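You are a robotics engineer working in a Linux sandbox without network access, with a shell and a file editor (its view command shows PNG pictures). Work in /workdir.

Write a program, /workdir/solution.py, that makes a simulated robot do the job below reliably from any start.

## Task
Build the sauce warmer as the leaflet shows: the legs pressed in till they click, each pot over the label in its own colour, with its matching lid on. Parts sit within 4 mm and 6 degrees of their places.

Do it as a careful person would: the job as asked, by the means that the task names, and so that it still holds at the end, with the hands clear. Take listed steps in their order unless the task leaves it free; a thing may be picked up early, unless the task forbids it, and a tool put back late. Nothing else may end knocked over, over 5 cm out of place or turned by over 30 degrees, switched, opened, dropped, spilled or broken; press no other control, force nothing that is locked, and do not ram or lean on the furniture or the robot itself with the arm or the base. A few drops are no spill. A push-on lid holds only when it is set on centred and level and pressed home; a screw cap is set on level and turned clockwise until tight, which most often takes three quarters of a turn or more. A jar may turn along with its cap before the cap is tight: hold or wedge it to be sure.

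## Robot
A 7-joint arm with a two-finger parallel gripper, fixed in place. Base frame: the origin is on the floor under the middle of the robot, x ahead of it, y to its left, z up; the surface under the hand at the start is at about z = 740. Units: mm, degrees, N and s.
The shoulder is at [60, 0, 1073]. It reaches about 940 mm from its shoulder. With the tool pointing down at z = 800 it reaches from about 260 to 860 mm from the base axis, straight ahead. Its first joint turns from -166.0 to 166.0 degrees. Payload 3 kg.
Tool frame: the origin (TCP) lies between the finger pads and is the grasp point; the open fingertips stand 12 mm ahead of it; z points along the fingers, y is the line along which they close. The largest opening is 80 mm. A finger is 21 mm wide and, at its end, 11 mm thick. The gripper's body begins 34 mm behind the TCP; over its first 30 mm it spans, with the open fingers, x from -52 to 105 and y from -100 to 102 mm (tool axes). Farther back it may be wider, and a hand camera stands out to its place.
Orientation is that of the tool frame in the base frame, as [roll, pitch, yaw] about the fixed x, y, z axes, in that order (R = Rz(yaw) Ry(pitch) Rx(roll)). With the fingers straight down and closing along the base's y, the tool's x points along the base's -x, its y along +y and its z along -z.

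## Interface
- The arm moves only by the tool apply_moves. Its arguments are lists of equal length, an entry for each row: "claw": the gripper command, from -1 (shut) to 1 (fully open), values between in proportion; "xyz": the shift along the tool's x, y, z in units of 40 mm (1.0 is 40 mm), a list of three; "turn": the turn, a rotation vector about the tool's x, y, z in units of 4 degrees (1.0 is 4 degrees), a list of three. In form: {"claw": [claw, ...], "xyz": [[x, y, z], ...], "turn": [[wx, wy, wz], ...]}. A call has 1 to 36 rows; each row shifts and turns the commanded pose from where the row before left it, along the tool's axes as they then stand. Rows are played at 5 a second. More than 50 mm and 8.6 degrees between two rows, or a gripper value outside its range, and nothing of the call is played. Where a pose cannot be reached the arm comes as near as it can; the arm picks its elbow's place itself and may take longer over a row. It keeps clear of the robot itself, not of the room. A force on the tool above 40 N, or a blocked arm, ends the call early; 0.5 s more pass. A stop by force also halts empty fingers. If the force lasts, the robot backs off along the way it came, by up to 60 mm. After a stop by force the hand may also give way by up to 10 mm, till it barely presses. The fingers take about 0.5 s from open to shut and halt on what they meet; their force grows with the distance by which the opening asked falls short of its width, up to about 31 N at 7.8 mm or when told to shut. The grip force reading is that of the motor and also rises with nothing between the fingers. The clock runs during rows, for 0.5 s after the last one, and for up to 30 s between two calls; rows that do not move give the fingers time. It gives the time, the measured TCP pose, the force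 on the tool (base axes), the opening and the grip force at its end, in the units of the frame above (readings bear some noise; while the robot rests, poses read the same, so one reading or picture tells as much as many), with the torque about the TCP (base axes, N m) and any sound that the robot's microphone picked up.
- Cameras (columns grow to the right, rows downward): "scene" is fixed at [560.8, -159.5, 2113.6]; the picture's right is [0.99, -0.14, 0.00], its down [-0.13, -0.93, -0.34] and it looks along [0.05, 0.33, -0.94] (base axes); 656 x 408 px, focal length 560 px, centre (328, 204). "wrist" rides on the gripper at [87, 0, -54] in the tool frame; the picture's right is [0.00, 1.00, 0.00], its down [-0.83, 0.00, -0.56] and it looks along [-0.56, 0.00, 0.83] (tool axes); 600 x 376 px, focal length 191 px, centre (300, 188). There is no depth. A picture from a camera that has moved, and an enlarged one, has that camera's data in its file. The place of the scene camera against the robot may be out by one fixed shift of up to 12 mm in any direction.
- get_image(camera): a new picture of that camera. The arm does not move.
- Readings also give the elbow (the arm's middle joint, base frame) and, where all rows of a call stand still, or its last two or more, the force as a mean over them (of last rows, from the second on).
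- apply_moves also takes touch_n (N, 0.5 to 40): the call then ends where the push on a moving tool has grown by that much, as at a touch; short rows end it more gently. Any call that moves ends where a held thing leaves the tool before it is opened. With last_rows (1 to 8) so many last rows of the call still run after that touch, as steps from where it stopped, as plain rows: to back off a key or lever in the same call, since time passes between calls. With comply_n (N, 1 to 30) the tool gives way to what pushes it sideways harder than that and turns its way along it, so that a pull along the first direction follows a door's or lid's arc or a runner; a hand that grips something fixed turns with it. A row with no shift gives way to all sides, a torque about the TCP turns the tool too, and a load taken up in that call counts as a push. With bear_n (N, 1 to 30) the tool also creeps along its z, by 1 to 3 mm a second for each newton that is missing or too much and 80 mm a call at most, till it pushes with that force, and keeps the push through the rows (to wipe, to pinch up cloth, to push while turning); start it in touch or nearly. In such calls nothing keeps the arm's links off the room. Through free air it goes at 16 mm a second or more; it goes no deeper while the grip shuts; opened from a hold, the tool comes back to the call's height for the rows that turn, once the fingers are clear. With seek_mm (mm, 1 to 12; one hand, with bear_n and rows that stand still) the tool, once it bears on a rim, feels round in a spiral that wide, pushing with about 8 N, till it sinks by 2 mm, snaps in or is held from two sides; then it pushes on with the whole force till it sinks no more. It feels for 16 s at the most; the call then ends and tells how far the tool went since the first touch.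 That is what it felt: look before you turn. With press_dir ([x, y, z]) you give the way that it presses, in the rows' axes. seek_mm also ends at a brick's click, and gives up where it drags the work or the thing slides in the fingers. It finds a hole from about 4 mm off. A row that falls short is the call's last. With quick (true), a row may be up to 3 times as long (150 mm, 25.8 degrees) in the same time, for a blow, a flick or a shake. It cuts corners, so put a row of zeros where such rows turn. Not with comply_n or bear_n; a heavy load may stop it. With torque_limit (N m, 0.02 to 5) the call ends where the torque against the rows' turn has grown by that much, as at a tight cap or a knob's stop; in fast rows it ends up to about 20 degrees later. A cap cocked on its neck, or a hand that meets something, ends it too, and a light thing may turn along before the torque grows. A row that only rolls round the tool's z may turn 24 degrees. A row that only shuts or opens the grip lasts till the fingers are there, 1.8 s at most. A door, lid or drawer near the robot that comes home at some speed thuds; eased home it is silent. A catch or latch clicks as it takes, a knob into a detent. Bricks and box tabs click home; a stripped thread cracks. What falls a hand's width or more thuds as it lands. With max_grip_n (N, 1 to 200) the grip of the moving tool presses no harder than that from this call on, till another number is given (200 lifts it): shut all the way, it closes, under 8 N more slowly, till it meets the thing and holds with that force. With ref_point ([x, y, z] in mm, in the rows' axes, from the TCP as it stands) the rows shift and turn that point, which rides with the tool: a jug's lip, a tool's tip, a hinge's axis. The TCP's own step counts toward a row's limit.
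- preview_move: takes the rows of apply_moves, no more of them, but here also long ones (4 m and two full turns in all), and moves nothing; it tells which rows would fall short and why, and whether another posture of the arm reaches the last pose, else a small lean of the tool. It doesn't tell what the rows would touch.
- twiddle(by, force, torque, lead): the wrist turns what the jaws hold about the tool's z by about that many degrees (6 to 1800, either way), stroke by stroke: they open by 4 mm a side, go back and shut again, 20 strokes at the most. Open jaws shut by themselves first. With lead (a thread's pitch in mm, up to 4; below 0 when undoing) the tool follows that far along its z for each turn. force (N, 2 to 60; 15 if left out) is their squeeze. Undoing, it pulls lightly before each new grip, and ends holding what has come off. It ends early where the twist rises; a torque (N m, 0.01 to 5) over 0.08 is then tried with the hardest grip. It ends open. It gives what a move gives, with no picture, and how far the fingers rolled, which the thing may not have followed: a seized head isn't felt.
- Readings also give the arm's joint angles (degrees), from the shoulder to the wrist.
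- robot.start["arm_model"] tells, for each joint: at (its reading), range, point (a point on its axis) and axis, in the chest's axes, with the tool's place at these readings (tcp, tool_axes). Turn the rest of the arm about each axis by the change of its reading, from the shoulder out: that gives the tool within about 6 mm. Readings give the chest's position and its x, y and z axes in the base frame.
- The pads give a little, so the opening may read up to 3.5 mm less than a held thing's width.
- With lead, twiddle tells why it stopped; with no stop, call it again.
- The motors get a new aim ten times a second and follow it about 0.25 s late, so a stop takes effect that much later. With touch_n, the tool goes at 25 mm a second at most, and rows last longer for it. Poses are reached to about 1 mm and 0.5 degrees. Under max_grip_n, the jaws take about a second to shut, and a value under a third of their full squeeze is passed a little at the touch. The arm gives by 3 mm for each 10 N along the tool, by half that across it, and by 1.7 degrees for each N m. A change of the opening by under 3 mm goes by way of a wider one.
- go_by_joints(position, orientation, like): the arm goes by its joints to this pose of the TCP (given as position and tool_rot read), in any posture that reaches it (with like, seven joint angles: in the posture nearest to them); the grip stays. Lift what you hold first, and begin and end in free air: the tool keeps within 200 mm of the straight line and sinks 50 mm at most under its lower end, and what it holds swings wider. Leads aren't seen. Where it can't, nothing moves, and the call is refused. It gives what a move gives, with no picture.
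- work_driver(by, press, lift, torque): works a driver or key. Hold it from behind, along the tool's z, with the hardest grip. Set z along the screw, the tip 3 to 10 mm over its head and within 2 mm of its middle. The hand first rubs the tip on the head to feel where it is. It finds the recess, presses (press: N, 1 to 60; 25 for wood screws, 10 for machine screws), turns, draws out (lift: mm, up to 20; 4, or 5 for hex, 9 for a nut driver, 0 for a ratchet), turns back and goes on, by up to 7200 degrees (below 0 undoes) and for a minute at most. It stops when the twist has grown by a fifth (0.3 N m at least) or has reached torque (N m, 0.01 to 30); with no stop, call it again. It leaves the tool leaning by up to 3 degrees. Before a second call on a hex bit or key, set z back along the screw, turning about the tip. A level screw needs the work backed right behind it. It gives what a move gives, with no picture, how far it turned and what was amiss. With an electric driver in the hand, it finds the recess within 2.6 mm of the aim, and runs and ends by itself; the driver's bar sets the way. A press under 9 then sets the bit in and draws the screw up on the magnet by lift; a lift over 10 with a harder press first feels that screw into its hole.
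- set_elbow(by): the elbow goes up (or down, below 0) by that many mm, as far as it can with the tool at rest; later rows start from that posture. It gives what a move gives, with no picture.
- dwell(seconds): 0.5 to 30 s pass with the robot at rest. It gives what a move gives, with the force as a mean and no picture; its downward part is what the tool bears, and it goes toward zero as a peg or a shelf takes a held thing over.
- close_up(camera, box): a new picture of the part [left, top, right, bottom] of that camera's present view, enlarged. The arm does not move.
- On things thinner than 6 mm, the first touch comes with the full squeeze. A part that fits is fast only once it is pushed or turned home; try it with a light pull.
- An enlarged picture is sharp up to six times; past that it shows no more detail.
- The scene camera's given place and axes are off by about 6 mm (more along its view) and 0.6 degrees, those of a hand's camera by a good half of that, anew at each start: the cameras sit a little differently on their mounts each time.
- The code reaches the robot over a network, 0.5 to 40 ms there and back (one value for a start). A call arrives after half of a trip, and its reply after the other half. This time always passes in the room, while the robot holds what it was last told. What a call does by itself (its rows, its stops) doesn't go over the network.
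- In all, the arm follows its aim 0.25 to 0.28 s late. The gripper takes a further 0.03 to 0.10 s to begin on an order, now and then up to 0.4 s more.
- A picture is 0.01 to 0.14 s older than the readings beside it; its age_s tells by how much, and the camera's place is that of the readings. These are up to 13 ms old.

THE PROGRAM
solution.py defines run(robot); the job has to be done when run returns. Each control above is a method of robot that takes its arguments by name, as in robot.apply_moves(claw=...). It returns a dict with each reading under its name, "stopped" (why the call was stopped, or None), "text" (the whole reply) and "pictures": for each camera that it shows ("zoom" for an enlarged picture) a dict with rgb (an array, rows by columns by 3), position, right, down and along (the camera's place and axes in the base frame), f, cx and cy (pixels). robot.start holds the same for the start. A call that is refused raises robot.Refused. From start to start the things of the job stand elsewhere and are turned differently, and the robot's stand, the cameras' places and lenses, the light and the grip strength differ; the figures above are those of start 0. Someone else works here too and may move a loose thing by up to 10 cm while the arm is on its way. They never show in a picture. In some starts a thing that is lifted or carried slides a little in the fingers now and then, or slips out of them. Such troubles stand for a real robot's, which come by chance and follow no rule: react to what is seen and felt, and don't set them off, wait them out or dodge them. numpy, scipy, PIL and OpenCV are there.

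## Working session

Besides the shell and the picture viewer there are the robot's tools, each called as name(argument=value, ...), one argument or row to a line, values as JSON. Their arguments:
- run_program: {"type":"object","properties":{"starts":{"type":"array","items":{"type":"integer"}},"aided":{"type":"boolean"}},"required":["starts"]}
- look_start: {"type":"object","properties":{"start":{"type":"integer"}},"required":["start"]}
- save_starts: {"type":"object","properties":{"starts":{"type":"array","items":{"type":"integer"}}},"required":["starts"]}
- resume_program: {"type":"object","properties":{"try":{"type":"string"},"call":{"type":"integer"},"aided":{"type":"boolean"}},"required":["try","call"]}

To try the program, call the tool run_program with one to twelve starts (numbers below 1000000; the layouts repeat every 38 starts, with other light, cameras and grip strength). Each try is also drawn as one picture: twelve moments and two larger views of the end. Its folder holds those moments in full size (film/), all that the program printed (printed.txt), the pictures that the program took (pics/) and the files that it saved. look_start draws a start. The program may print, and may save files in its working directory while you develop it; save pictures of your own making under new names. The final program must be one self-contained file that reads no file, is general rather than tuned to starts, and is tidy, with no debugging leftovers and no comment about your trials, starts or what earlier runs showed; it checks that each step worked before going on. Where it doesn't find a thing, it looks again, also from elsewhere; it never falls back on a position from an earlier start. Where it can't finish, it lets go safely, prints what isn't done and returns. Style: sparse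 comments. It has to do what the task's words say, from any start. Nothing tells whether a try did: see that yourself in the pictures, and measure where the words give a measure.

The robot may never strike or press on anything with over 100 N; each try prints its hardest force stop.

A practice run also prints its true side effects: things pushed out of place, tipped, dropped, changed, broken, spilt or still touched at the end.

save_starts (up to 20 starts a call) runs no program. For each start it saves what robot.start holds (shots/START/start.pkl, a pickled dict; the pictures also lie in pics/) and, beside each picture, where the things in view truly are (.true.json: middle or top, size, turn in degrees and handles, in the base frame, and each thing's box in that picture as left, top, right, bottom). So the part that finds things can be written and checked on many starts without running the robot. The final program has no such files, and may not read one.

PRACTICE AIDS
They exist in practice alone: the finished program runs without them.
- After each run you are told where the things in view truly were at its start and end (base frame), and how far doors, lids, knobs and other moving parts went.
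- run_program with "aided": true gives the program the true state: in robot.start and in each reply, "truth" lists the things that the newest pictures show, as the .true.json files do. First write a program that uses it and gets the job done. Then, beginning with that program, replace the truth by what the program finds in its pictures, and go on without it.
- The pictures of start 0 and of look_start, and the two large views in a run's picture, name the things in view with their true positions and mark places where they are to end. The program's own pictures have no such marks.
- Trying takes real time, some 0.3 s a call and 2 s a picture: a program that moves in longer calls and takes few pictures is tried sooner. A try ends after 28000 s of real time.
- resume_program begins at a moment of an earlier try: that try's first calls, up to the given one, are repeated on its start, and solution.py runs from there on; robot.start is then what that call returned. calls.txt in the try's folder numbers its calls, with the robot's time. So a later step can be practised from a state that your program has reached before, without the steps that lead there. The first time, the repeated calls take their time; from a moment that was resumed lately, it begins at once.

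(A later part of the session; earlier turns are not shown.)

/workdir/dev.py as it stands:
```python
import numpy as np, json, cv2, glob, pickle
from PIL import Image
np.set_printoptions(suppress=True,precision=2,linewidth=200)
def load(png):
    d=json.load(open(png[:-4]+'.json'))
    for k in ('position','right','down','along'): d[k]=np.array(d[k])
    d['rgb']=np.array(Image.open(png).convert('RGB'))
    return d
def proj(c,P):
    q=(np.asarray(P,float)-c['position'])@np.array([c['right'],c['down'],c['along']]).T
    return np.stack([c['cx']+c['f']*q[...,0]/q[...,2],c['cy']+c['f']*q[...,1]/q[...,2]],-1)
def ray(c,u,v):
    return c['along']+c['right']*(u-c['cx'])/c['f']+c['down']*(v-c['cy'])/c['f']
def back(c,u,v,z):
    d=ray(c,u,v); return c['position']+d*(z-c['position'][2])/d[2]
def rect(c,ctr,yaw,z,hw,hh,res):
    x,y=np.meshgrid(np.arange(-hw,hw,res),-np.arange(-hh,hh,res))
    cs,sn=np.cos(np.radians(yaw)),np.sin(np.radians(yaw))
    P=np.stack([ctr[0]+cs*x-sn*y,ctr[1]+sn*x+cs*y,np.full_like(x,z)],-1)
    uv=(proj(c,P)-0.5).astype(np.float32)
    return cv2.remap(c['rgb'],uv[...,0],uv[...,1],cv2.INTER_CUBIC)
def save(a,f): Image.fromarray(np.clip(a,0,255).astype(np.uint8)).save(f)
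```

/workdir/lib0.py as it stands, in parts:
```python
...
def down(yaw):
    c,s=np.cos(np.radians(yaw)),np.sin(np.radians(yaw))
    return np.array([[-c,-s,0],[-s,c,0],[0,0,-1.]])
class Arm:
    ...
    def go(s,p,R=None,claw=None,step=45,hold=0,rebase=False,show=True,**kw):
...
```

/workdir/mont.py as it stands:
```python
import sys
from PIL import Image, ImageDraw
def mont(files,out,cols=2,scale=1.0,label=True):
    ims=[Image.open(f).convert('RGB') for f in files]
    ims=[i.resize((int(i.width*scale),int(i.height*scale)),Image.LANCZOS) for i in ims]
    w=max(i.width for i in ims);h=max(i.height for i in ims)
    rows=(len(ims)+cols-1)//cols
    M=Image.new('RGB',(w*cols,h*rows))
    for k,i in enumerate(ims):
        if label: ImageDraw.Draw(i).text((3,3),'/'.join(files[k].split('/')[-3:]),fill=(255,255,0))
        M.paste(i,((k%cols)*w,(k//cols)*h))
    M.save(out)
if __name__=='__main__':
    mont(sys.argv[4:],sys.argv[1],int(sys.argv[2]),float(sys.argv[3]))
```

```bash
cd /workdir; head -40 runs/009_start37/printed.txt | cut -c1-230;  P=runs/009_start37/pics; ls $P/*.png  | xargs -n1 basename | tr '\n' ' '; python3 mont.py tmp/a.png 3 1 $(ls $P/*.png | tail -n 18)
```

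```text
fine 4 [-0.61 -0.09 -0.2 ]
fine 4 [-0.01 -0.49 -1.  ]
go [128.73 700.16 758.88] err [-0.43  1.14  0.22] [ 0.  -0.1  0.2] F [0.1, -0.1, 0.1] T [0.13, 0.08, 0.04] gap 18.7 37.1 None t 122.0 {'mean force': [-0.12, -0.28, 0.42]}
go [128.73 700.16 768.88] err [-0.33  1.54  0.72] [-0.1 -0.1  0.2] F [-0.5, -0.5, -2.3] T [0.07, 0.08, 0.01] gap 18.7 36.9 None t 124.3 {'mean force': [0.12, -0.04, -2.5]}
go [128.73 700.16 808.88] err [-1.23  1.54  0.02] [-0.1 -0.1  0.2] F [0.3, 0.0, -2.9] T [0.06, 0.06, 0.01] gap 18.7 36.7 None t 126.9 {'mean force': [-0.12, 0.02, -2.18]}
go [128.73 700.16 764.88] err [-1.03  1.74  0.42] [-0.1 -0.1  0.1] F [-0.7, 0.2, -2.5] T [0.04, 0.08, 0.0] gap 18.4 37.2 None t 128.5 {}
go [127.7 701.3 762.1] err [0. 0. 0.] [0. 0. 0.] F [0.1, -0.2, -2.0] T [0.03, 0.03, -0.03] gap 18.4 37.0 stopped in row 5: the force on the tool changed by as much a t 129.9 {}
go [127.7 701.3 762.1] err [0.1 0.  0. ] [-0.3  0.3 -0. ] F [0.1, -0.6, 1.0] T [-0.02, 0.01, 0.0] gap 36.5 0.0 None t 131.3 {'mean force': [-0.19, 0.13, -0.22]}
go [127.7 701.3 862.1] err [ 2.  -1.3  0.6] [-0.5  0.1 -0. ] F [0.9, 0.3, 0.5] T [-0.02, -0.01, 0.01] gap 36.5 0.1 None t 132.6 {}
fine 4 [-0.21  0.27 -0.4 ]
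fine 4 [-0.41 -0.43 -0.2 ]
go [181.48 706.91 760.24] err [ 0.52 -0.01 -0.44] [-0.2 -0.4 -0.3] F [0.5, -1.0, -0.2] T [0.1, -0.03, 0.01] gap 29.8 36.9 None t 146.6 {'mean force': [-0.03, -0.03, 0.11]}
go [181.48 706.91 770.24] err [ 0.52 -0.21  0.16] [-0.  -0.4 -0.3] F [0.1, 0.5, -2.3] T [0.08, -0.07, -0.02] gap 29.8 37.1 None t 148.9 {'mean force': [-0.17, 0.39, -2.25]}
go [181.48 706.91 810.24] err [ 0.72  0.69 -1.44] [-0.  -0.4 -0.3] F [0.1, -1.2, -2.5] T [0.09, -0.07, -0.01] gap 29.8 36.9 None t 151.5 {'mean force': [0.13, 0.07, -2.41]}
go [181.48 706.91 930.24] err [ 2.02 -0.61 -0.14] [-0.1 -0.3 -0.2] F [0.5, 0.6, -2.2] T [0.05, -0.06, 0.06] gap 29.8 37.3 None t 152.7 {}
go [438.83 386.45 932.  ] err [ 2.47 -0.75 -3.3 ] [-0.2   0.1  -0.26] F [-0.2, -0.4, -1.8] T [-0.09, -0.07, 0.01] gap 29.8 36.9 None t 156.5 {'mean force': [0.15, -0.34, -2.27]}
fine 4 [-0.43 -0.35 -0.2 ]
go [438.4 386.4 843.7] err [0. 0. 0.] [0. 0. 0.] F [0.6, -0.8, -1.1] T [-0.1, -0.11, 0.01] gap 29.8 36.8 stopped in row 13: the force on the tool changed by as much  t 164.3 {}
go [438.4 386.4 843.7] err [ 0.1 -0.1  0.2] [0.  0.2 0. ] F [-0.4, 0.0, 0.8] T [-0.11, -0.32, -0.02] gap 29.8 36.7 None t 165.8 {'mean force': [-0.29, 0.05, -0.36]}
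go [438.4 386.4 843.7] err [-0.5 -0.2  0.1] [-0.1  0.3  0. ] F [-0.3, -0.1, 0.6] T [0.03, 0.0, 0.01] gap 45.6 0.1 None t 167.0 {'mean force': [0.09, 0.3, 0.1]}
go [438.4 386.4 943.7] err [ 0.8 -0.1  0.9] [-0.1  0.3  0. ] F [-0.3, -0.4, -0.9] T [0.04, -0.01, -0.01] gap 45.6 0.1 None t 168.2 {}
fine 4 [ 0.7 -0.4 -0.1]
go [699.9 183.  796. ] err [-0.4  0.8  0.4] [-0.3   0.1  -0.16] F [-0.2, 0.9, -0.4] T [-0.01, -0.01, -0.02] gap 79.6 0.1 None t 176.1 {}
go [699.9 183.  796. ] err [-0.8  0.6 -0.2] [-0.3   0.2  -0.16] F [-0.1, -0.1, 0.4] T [0.01, 0.02, 0.0] gap 56.3 36.9 None t 177.6 {'mean force': [-0.07, 0.24, 0.02]}
go [699.9 183.  930. ] err [-2.2  2.4  0.3] [-0.3   0.2  -0.26] F [-0.4, -0.5, -1.8] T [-0.03, 0.01, 0.0] gap 56.3 36.8 None t 179.8 {'mean force': [-0.47, -0.05, -0.66]}
fine 1 [ 0.28 -0.08  0.7 ]
go [352.8 475.8 858.7] err [0. 0. 0.] [0. 0. 0.] F [-0.1, -0.5, 0.1] T [0.02, 0.0, 0.01] gap 55.6 34.1 stopped in row 16: the force on the tool changed by as much  t 187.0 {}
go [352.8 475.8 858.7] err [-1.1  0.2  0. ] [0. 0. 0.] F [-0.4, 0.4, 0.3] T [-0.02, -0.02, 0.02] gap 71.8 0.0 None t 188.3 {'mean force': [0.03, -0.32, 0.03]}
go [352.8 475.8 918.7] err [-0.4  1.4  0. ] [-0.1 -0.   0.1] F [0.6, -0.4, -0.6] T [0.03, -0.02, -0.01] gap 71.8 0.0 None t 189.3 {}
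fine 4 [ 0.5 -1.4 -0.4]
go [333. 251. 792.] err [-0.8  0.1  1.2] [0.1  0.1  0.24] F [0.4, 0.6, 0.4] T [0.01, 0.02, 0.02] gap 79.3 0.0 None t 196.8 {}
go [333. 251. 792.] err [-0.8  0.   1.2] [0.1  0.1  0.24] F [0.2, 0.3, 1.1] T [0.0, -0.04, -0.03] gap 55.6 36.8 None t 198.3 {'mean force': [0.08, 0.14, 0.05]}
go [333. 251. 930.] err [-0.8  0.4  1.7] [0.1  0.1  0.24] F [0.1, -0.2, -0.3] T [0.02, 0.02, -0.01] gap 55.6 36.7 None t 200.6 {'mean force': [-0.29, -0.1, -0.66]}
fine 4 [-0.56 -0.56 -0.8 ]
go [467.2 356.3 859.9] err [0. 0. 0.] [0. 0. 0.] F [-0.2, -0.3, -0.2] T [-0.02, -0.02, 0.0] gap 55.6 36.6 stopped in row 16: the force on the tool changed by as much  t 209.6 {}
go [467.2 356.3 859.9] err [-0.1  0.  -0.1] [0. 0. 0.] F [0.8, -0.1, 0.3] T [-0.01, -0.01, 0.02] gap 72.5 0.1 None t 210.9 {'mean force': [0.05, -0.12, 0.23]}
go [467.2 356.3 919.9] err [ 0.1 -0.7 -0.1] [0. 0. 0.] F [0.2, -0.9, -0.7] T [0.02, -0.01, 0.0] gap 72.5 0.1 None t 211.8 {}
fine 4 [-0.2 -0.1 -0.1]
go [633.5 235.3 771. ] err [ 0.9 -1.3 -0.2] [0.1  0.   0.24] F [0.3, -0.6, 0.1] T [0.0, 0.01, -0.03] gap 40.2 0.1 None t 218.4 {}
go [633.5 235.3 771. ] err [ 0.8 -1.4  0. ] [0.1  0.   0.24] F [0.4, 1.2, 0.7] T [-0.01, -0.06, -0.01] gap 14.7 37.2 None t 219.9 {'mean force': [0.35, -0.14, 0.53]}
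119_zoom.png 135_wrist.png 138_wrist.png 141_wrist.png 142_scene.png 162_wrist.png 165_wrist.png 168_wrist.png 169_scene.png 179_wrist.png 182_wrist.png 184_wrist.png 187_wrist.png 199_wrist.png 200_zoom.png 207_zoom.png 219_wrist.png 220_zoom.png 231_zoom.png 242_zoom.png 249_zoom.png 261_zoom.png 272_zoom.png 
```

View /workdir/tmp/a.png

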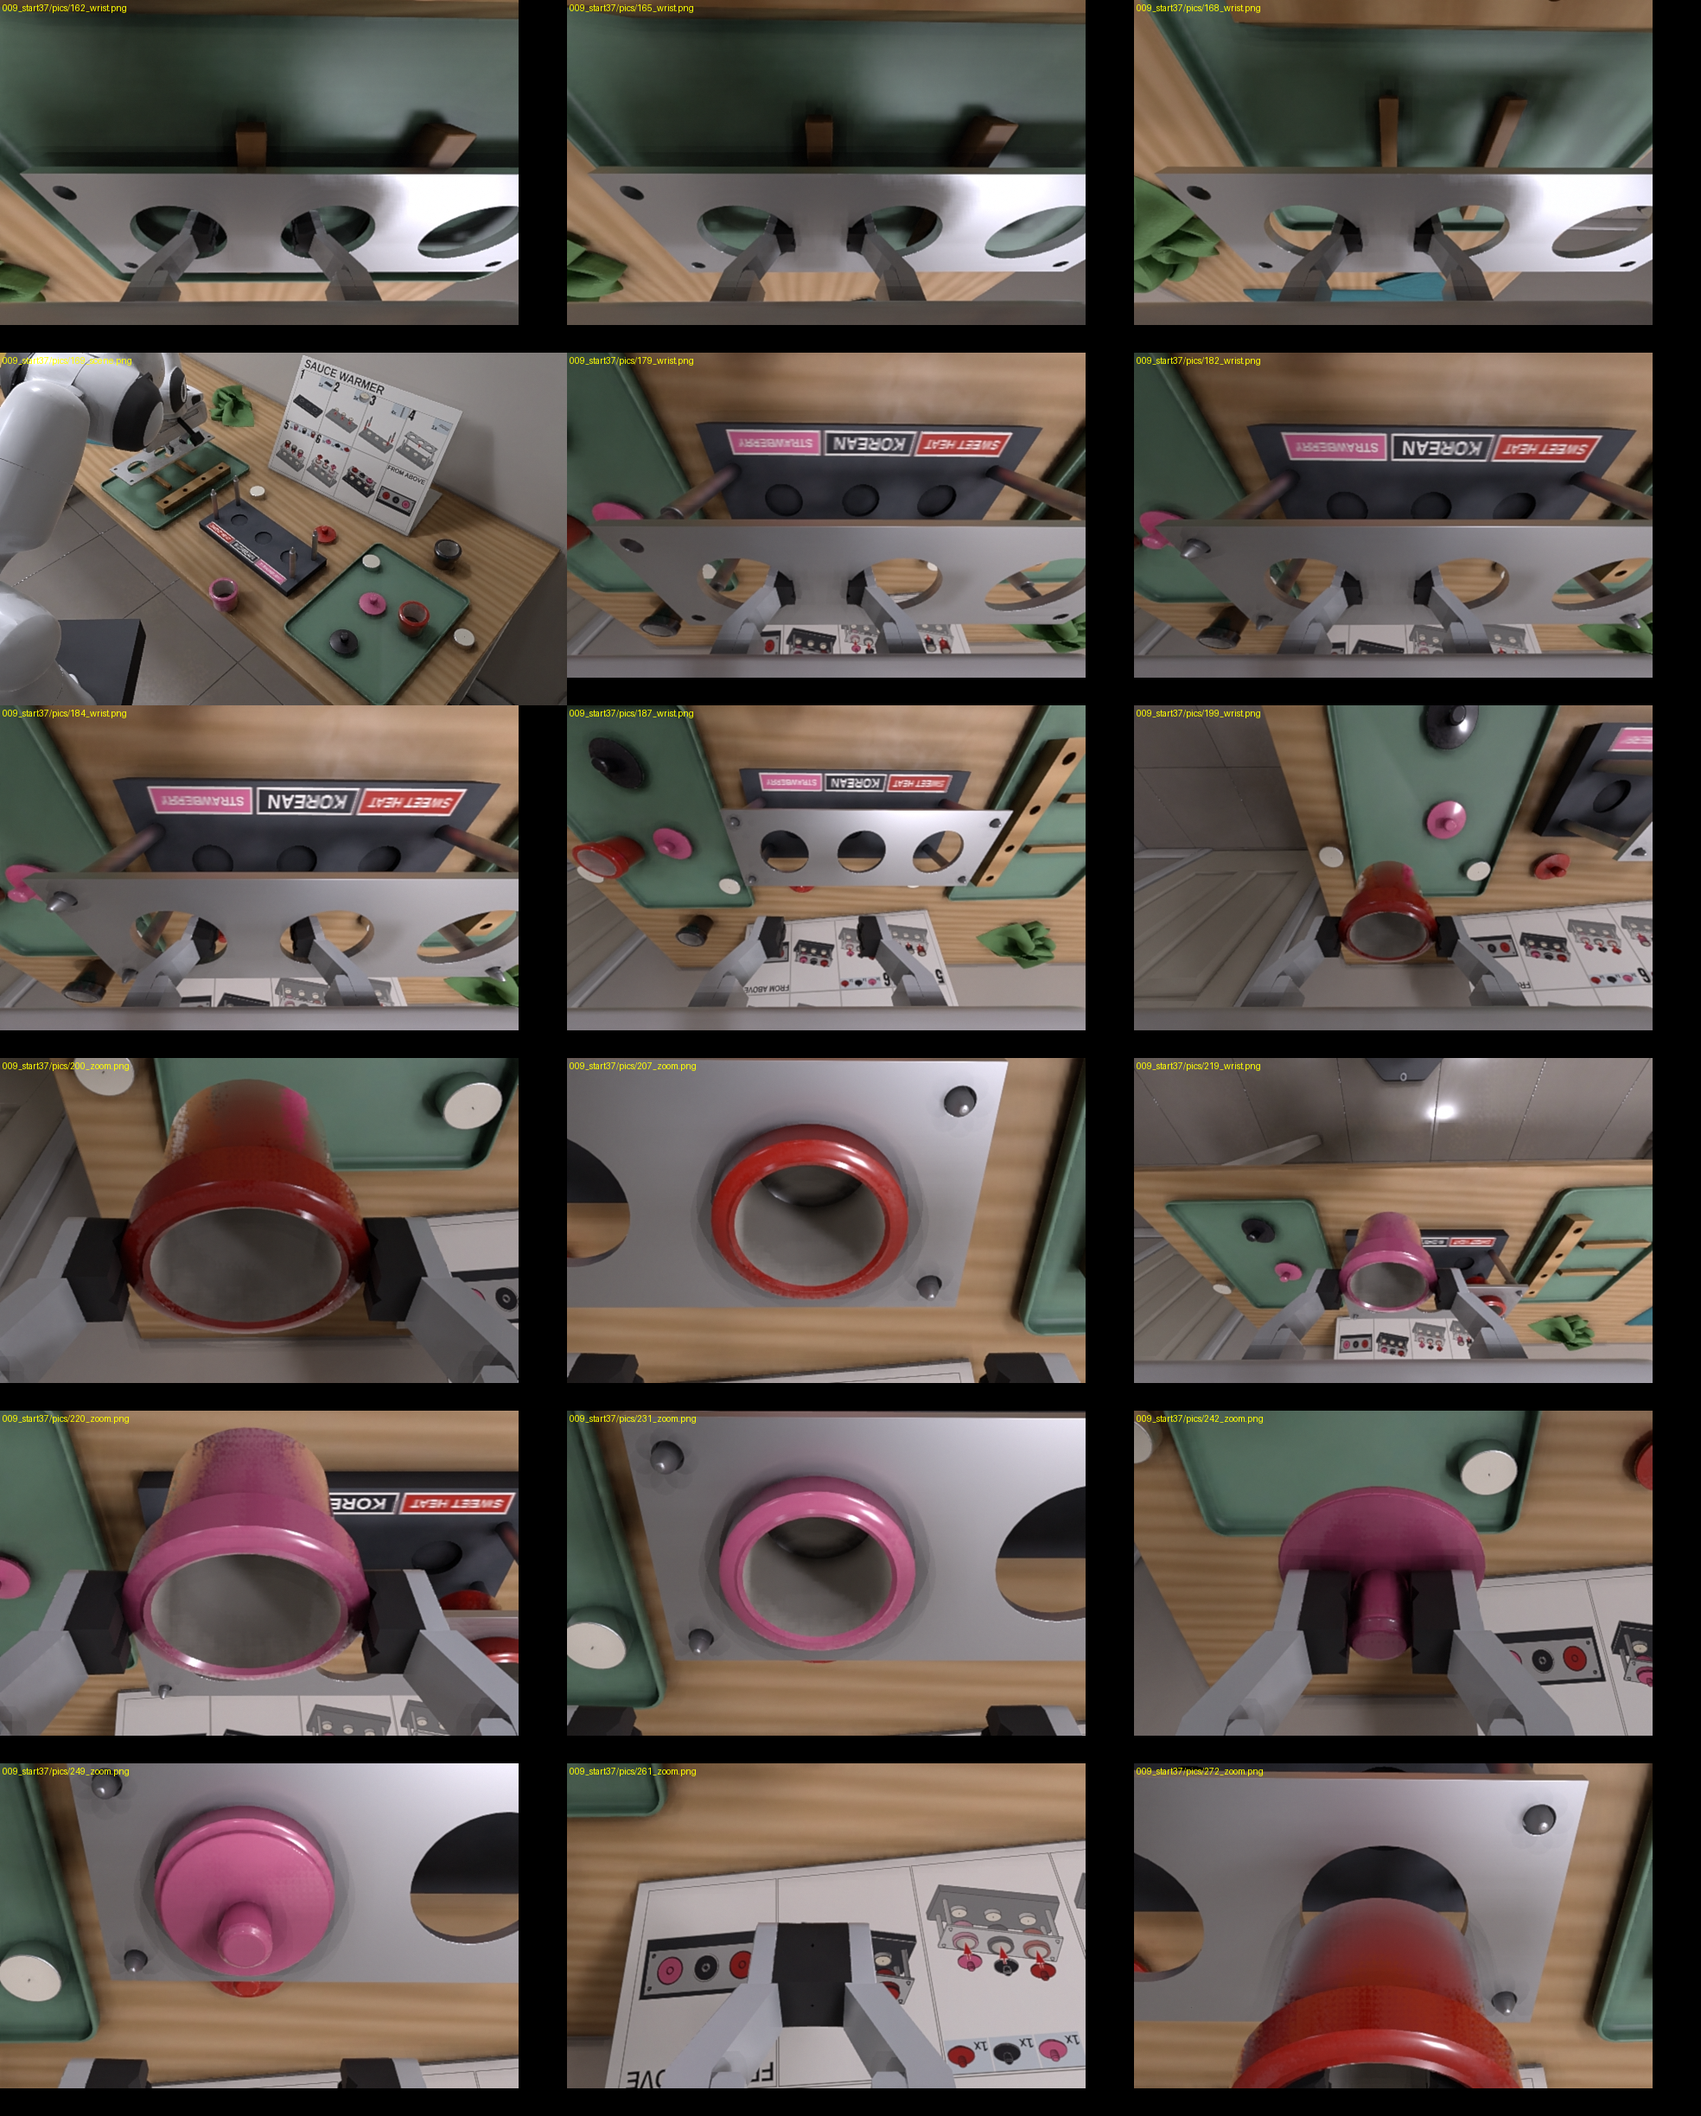

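```bash
cd /workdir
cat lib0.py > solution.py; cat >> solution.py <<'E'
def run(robot):
    a=Arm(robot)
    c=robot.start['pictures']['scene']
    p=np.array([560,150,1080.])
    v=p-c['position']; v/=np.linalg.norm(v)
    u=np.array([0,0,-1.])-v*(-v[2]); u/=np.linalg.norm(u)
    w=np.cross(v,u)
    a.go([560,150,1100],down(15))
    q=(p-u*110-c['position']); px=c['cx']+c['f']*q@c['right']/(q@c['along']); py=c['cy']+c['f']*q@c['down']/(q@c['along'])
    print(px,py)
    for y in (v,np.cross(u,v),-v,-np.cross(u,v)):
        R=np.c_[np.cross(y,u),y,u]
        try:
            r=robot.go_by_joints(position=p.tolist(),orientation=Rot.from_matrix(R).as_euler('xyz',degrees=True).tolist())
        except robot.Refused as e:
            print(e); continue
        print(r['position'],r['tool_rot'],r['joint angles'])
        robot.get_image(camera='scene')
E
```

```text
(no output)
```

run_program(
  starts=[37],
)

```text
start 37: the program ran to its end; ended at 16 s after 9 calls; force stops 0; side effects: none; picture: runs/010_start37/film.png
truly, at the start (base frame, mm): slate base middle [404.0, 410.0, 751.0], turned -46.0 degrees; warmer plate middle [155.0, 677.0, 758.0], turned 46.0 degrees; tealight middle [647.0, 343.0, 752.0], turned 26.0 degrees; red sauce pot middle [701.0, 183.0, 769.0], turned -36.0 degrees; red pot lid middle [552.0, 437.0, 755.0], turned 95.0 degrees; tealight middle [394.0, 584.0, 748.0], turned 168.0 degrees; black sauce pot middle [811.0, 350.0, 765.0], turned -119.0 degrees; black pot lid middle [566.0, 148.0, 759.0], turned 135.0 degrees; tealight middle [798.0, 152.0, 748.0], turned -35.0 degrees; pink sauce pot middle [333.0, 251.0, 765.0], turned -150.0 degrees; pink pot lid middle [634.0, 235.0, 759.0], turned 31.0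 degrees; warmer leg middle [173.0, 536.0, 800.0], turned 136.0 degrees; warmer leg middle [214.0, 580.0, 800.0], turned 136.0 degrees; warmer leg middle [255.0, 623.0, 800.0], turned 136.0 degrees; warmer leg middle [297.0, 667.0, 800.0], turned 136.0 degrees; green leg tray middle [180.0, 653.0, 753.0], turned -44.0 degrees
truly, at the end (base frame, mm): slate base middle [404.0, 410.0, 751.0], turned -46.0 degrees; warmer plate middle [155.0, 677.0, 758.0], turned 46.0 degrees; tealight middle [647.0, 343.0, 752.0], turned 26.0 degrees; red sauce pot middle [701.0, 183.0, 769.0], turned -36.0 degrees; red pot lid middle [552.0, 437.0, 755.0], turned 95.0 degrees; tealight middle [394.0, 584.0, 748.0], turned 168.0 degrees; black sauce pot middle [811.0, 350.0, 765.0], turned -119.0 degrees; black pot lid middle [566.0, 148.0, 759.0], turned 135.0 degrees; tealight middle [798.0, 152.0, 748.0], turned -35.0 degrees; pink sauce pot middle [333.0, 251.0, 765.0], turned -150.0 degrees; pink pot lid middle [634.0, 235.0, 759.0], turned 31.0 degrees; warmer leg middle [173.0, 536.0, 800.0], turned 136.0 degrees; warmer leg middle [214.0, 580.0, 800.0], turned 136.0 degrees; warmer leg middle [255.0, 623.0, 800.0], turned 136.0 degrees; warmer leg middle [297.0, 667.0, 800.0], turned 136.0 degrees; green pot tray middle [643.0, 212.0, 747.0], turned -45.0 degrees
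go [ 560.  150. 1100.] err [ 0.8 -2.1  0.1] [-0.2  0.1  0.1] F [0.1, -0.2, -0.1] T [0.0, 0.03, -0.01] gap 79.9 0.0 None t 2.6 {}
423.50604172721125 107.90326466565942
[560.0, 150.1, 1079.4] [-135.5, 0.0, 167.2] [67.3, 16.3, -42.4, 103.7, -23.7, 92.6, 41.2]
[560.2, 149.9, 1079.7] [-179.9, 44.3, 77.1] [92.0, 33.5, -75.4, 104.6, -6.7, 88.0, 117.2]
[559.6, 150.3, 1080.4] [135.7, -0.3, -12.8] [44.5, 12.8, -16.7, 103.4, -29.0, 95.0, -134.4]
[560.1, 150.1, 1080.1] [-179.6, -44.4, -103.3] [48.9, 13.3, -21.6, 103.3, -28.2, 94.7, -45.0]
```

```bash
cd /workdir; cat > t_hand.py <<'E'
from dev import *
from scipy.spatial.transform import Rotation as Rot
fs=[f for f in sorted(glob.glob('runs/010_start37/pics/*scene.png'))][1:]
poses=[([560.0, 150.1, 1079.4],[-135.5, 0.0, 167.2]),([560.2, 149.9, 1079.7],[-179.9, 44.3, 77.1]),([559.6, 150.3, 1080.4],[135.7, -0.3, -12.8]),([560.1, 150.1, 1080.1],[-179.6, -44.4, -103.3])]
out=[]
for f,(p,e),ax in zip(fs,poses,(0,1,0,1)):
    c=load(f); R=Rot.from_euler('xyz',e,degrees=True).as_matrix()
    a,z=np.meshgrid(np.arange(-150,150,.6),np.arange(-260,40,.6))
    P=np.array(p)+a[...,None]*R[:,ax]+z[...,None]*R[:,2]
    uv=(proj(c,P)-.5).astype(np.float32); im=cv2.remap(c['rgb'],uv[...,0],uv[...,1],cv2.INTER_CUBIC)
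    im=np.clip(im*1.3,0,255).astype(np.uint8)
    for k in range(-150,151,50):
        u=int((k+150)/.6); cv2.line(im,(u,0),(u,500),(255,255,0),1); cv2.putText(im,'xy'[ax]+str(k),(u+2,495),0,.4,(255,255,0))
    for k in range(-250,1,50):
        u=int((k+260)/.6); cv2.line(im,(0,u),(500,u),(255,255,0),1); cv2.putText(im,str(k),(2,u-2),0,.4,(255,255,0))
    out.append(im)
save(np.vstack([np.hstack(out[:2]),np.hstack(out[2:])]),'tmp/a.png')
E
python3 t_hand.py
```

```text
(no output)
```

View /workdir/tmp/a.png

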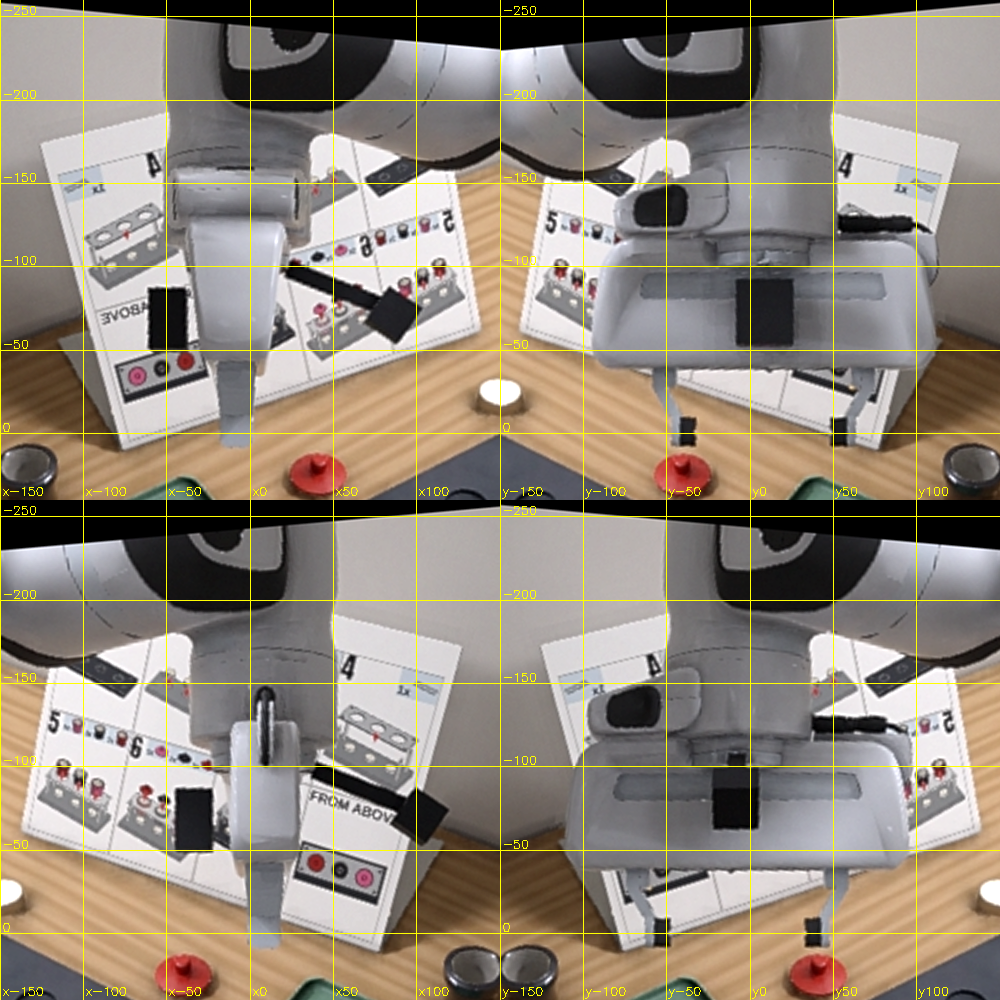

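```bash
cd /workdir
python3 - <<'E'
import json,pickle,numpy as np
for s in range(38):
    d=json.load(open(f'shots/{s}/pics/000_scene.true.json'))['things']
    st=pickle.load(open(f'shots/{s}/start.pkl','rb')); c=st['pictures']['scene']
    p=c['position']+c['along']*(740-c['position'][2])/c['along'][2]
    az=lambda p: np.degrees(np.arctan2(p[1],p[0]-60))
    A=[az(t['centre']) for t in d]
    print(s,int(az(p)),int(min(A)-az(p)),int(max(A)-az(p)),end=' | ')
E
cat lib0.py > solution.py; cat >> solution.py <<'E'
def run(robot):
    a=Arm(robot)
    c=robot.start['pictures']['scene']
    p=c['position']+c['along']*(740-c['position'][2])/c['along'][2]
    az0=np.degrees(np.arctan2(p[1],p[0]-60))
    truth={}
    def note(r):
        for t in r['truth']: truth[(t['name'],tuple(t['centre']))]=t
    note(robot.start)
    a.go([a.p[0],a.p[1],1100],show=False)
    for d,r in ((35,440),(0,440),(-35,440),(-25,650),(0,650),(25,650)):
        az=az0+d
        a.go([60+r*np.cos(np.radians(az)),r*np.sin(np.radians(az)),1090],down(az),hold=2,show=False)
        note(robot.get_image(camera='wrist'))
        if d==35: note(robot.get_image(camera='scene'))
    b=[t for t in truth.values() if t['name']=='slate base'][0]['centre']
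    az=np.degrees(np.arctan2(b[1],b[0]-60))
    for dyaw,z,back in ((0,1000,0),(-80,960,30),(0,920,50),(90,940,30),(180,1020,50)):
        R=down(az+dyaw)
        a.go(np.array([b[0],b[1],z])-back*np.array([np.cos(np.radians(az)),np.sin(np.radians(az)),0]),R,hold=2,show=False)
        note(robot.close_up(camera='wrist',box=[120,10,480,235]))
    json.dump(list(truth.values()),open('truth.json','w'))
E
```

```text
0 29 -25 43 | 1 36 -34 48 | 2 24 -27 46 | 3 31 -32 40 | 4 50 -54 40 | 5 61 -47 33 | 6 60 -45 36 | 7 36 -30 42 | 8 -16 -28 53 | 9 29 -30 48 | 10 0 -54 44 | 11 35 -36 42 | 12 14 -27 61 | 13 38 -33 42 | 14 28 -38 54 | 15 34 -32 46 | 16 25 -42 48 | 17 56 -52 40 | 18 32 -24 50 | 19 40 -32 43 | 20 42 -33 42 | 21 43 -40 36 | 22 44 -37 36 | 23 37 -30 40 | 24 26 -23 45 | 25 40 -36 45 | 26 -10 -31 40 | 27 17 -28 59 | 28 39 -38 43 | 29 49 -40 35 | 30 39 -33 43 | 31 35 -32 43 | 32 25 -29 50 | 33 30 -33 45 | 34 20 -30 54 | 35 3 -39 35 | 36 37 -39 46 | 37 49 -37 32 | 
```

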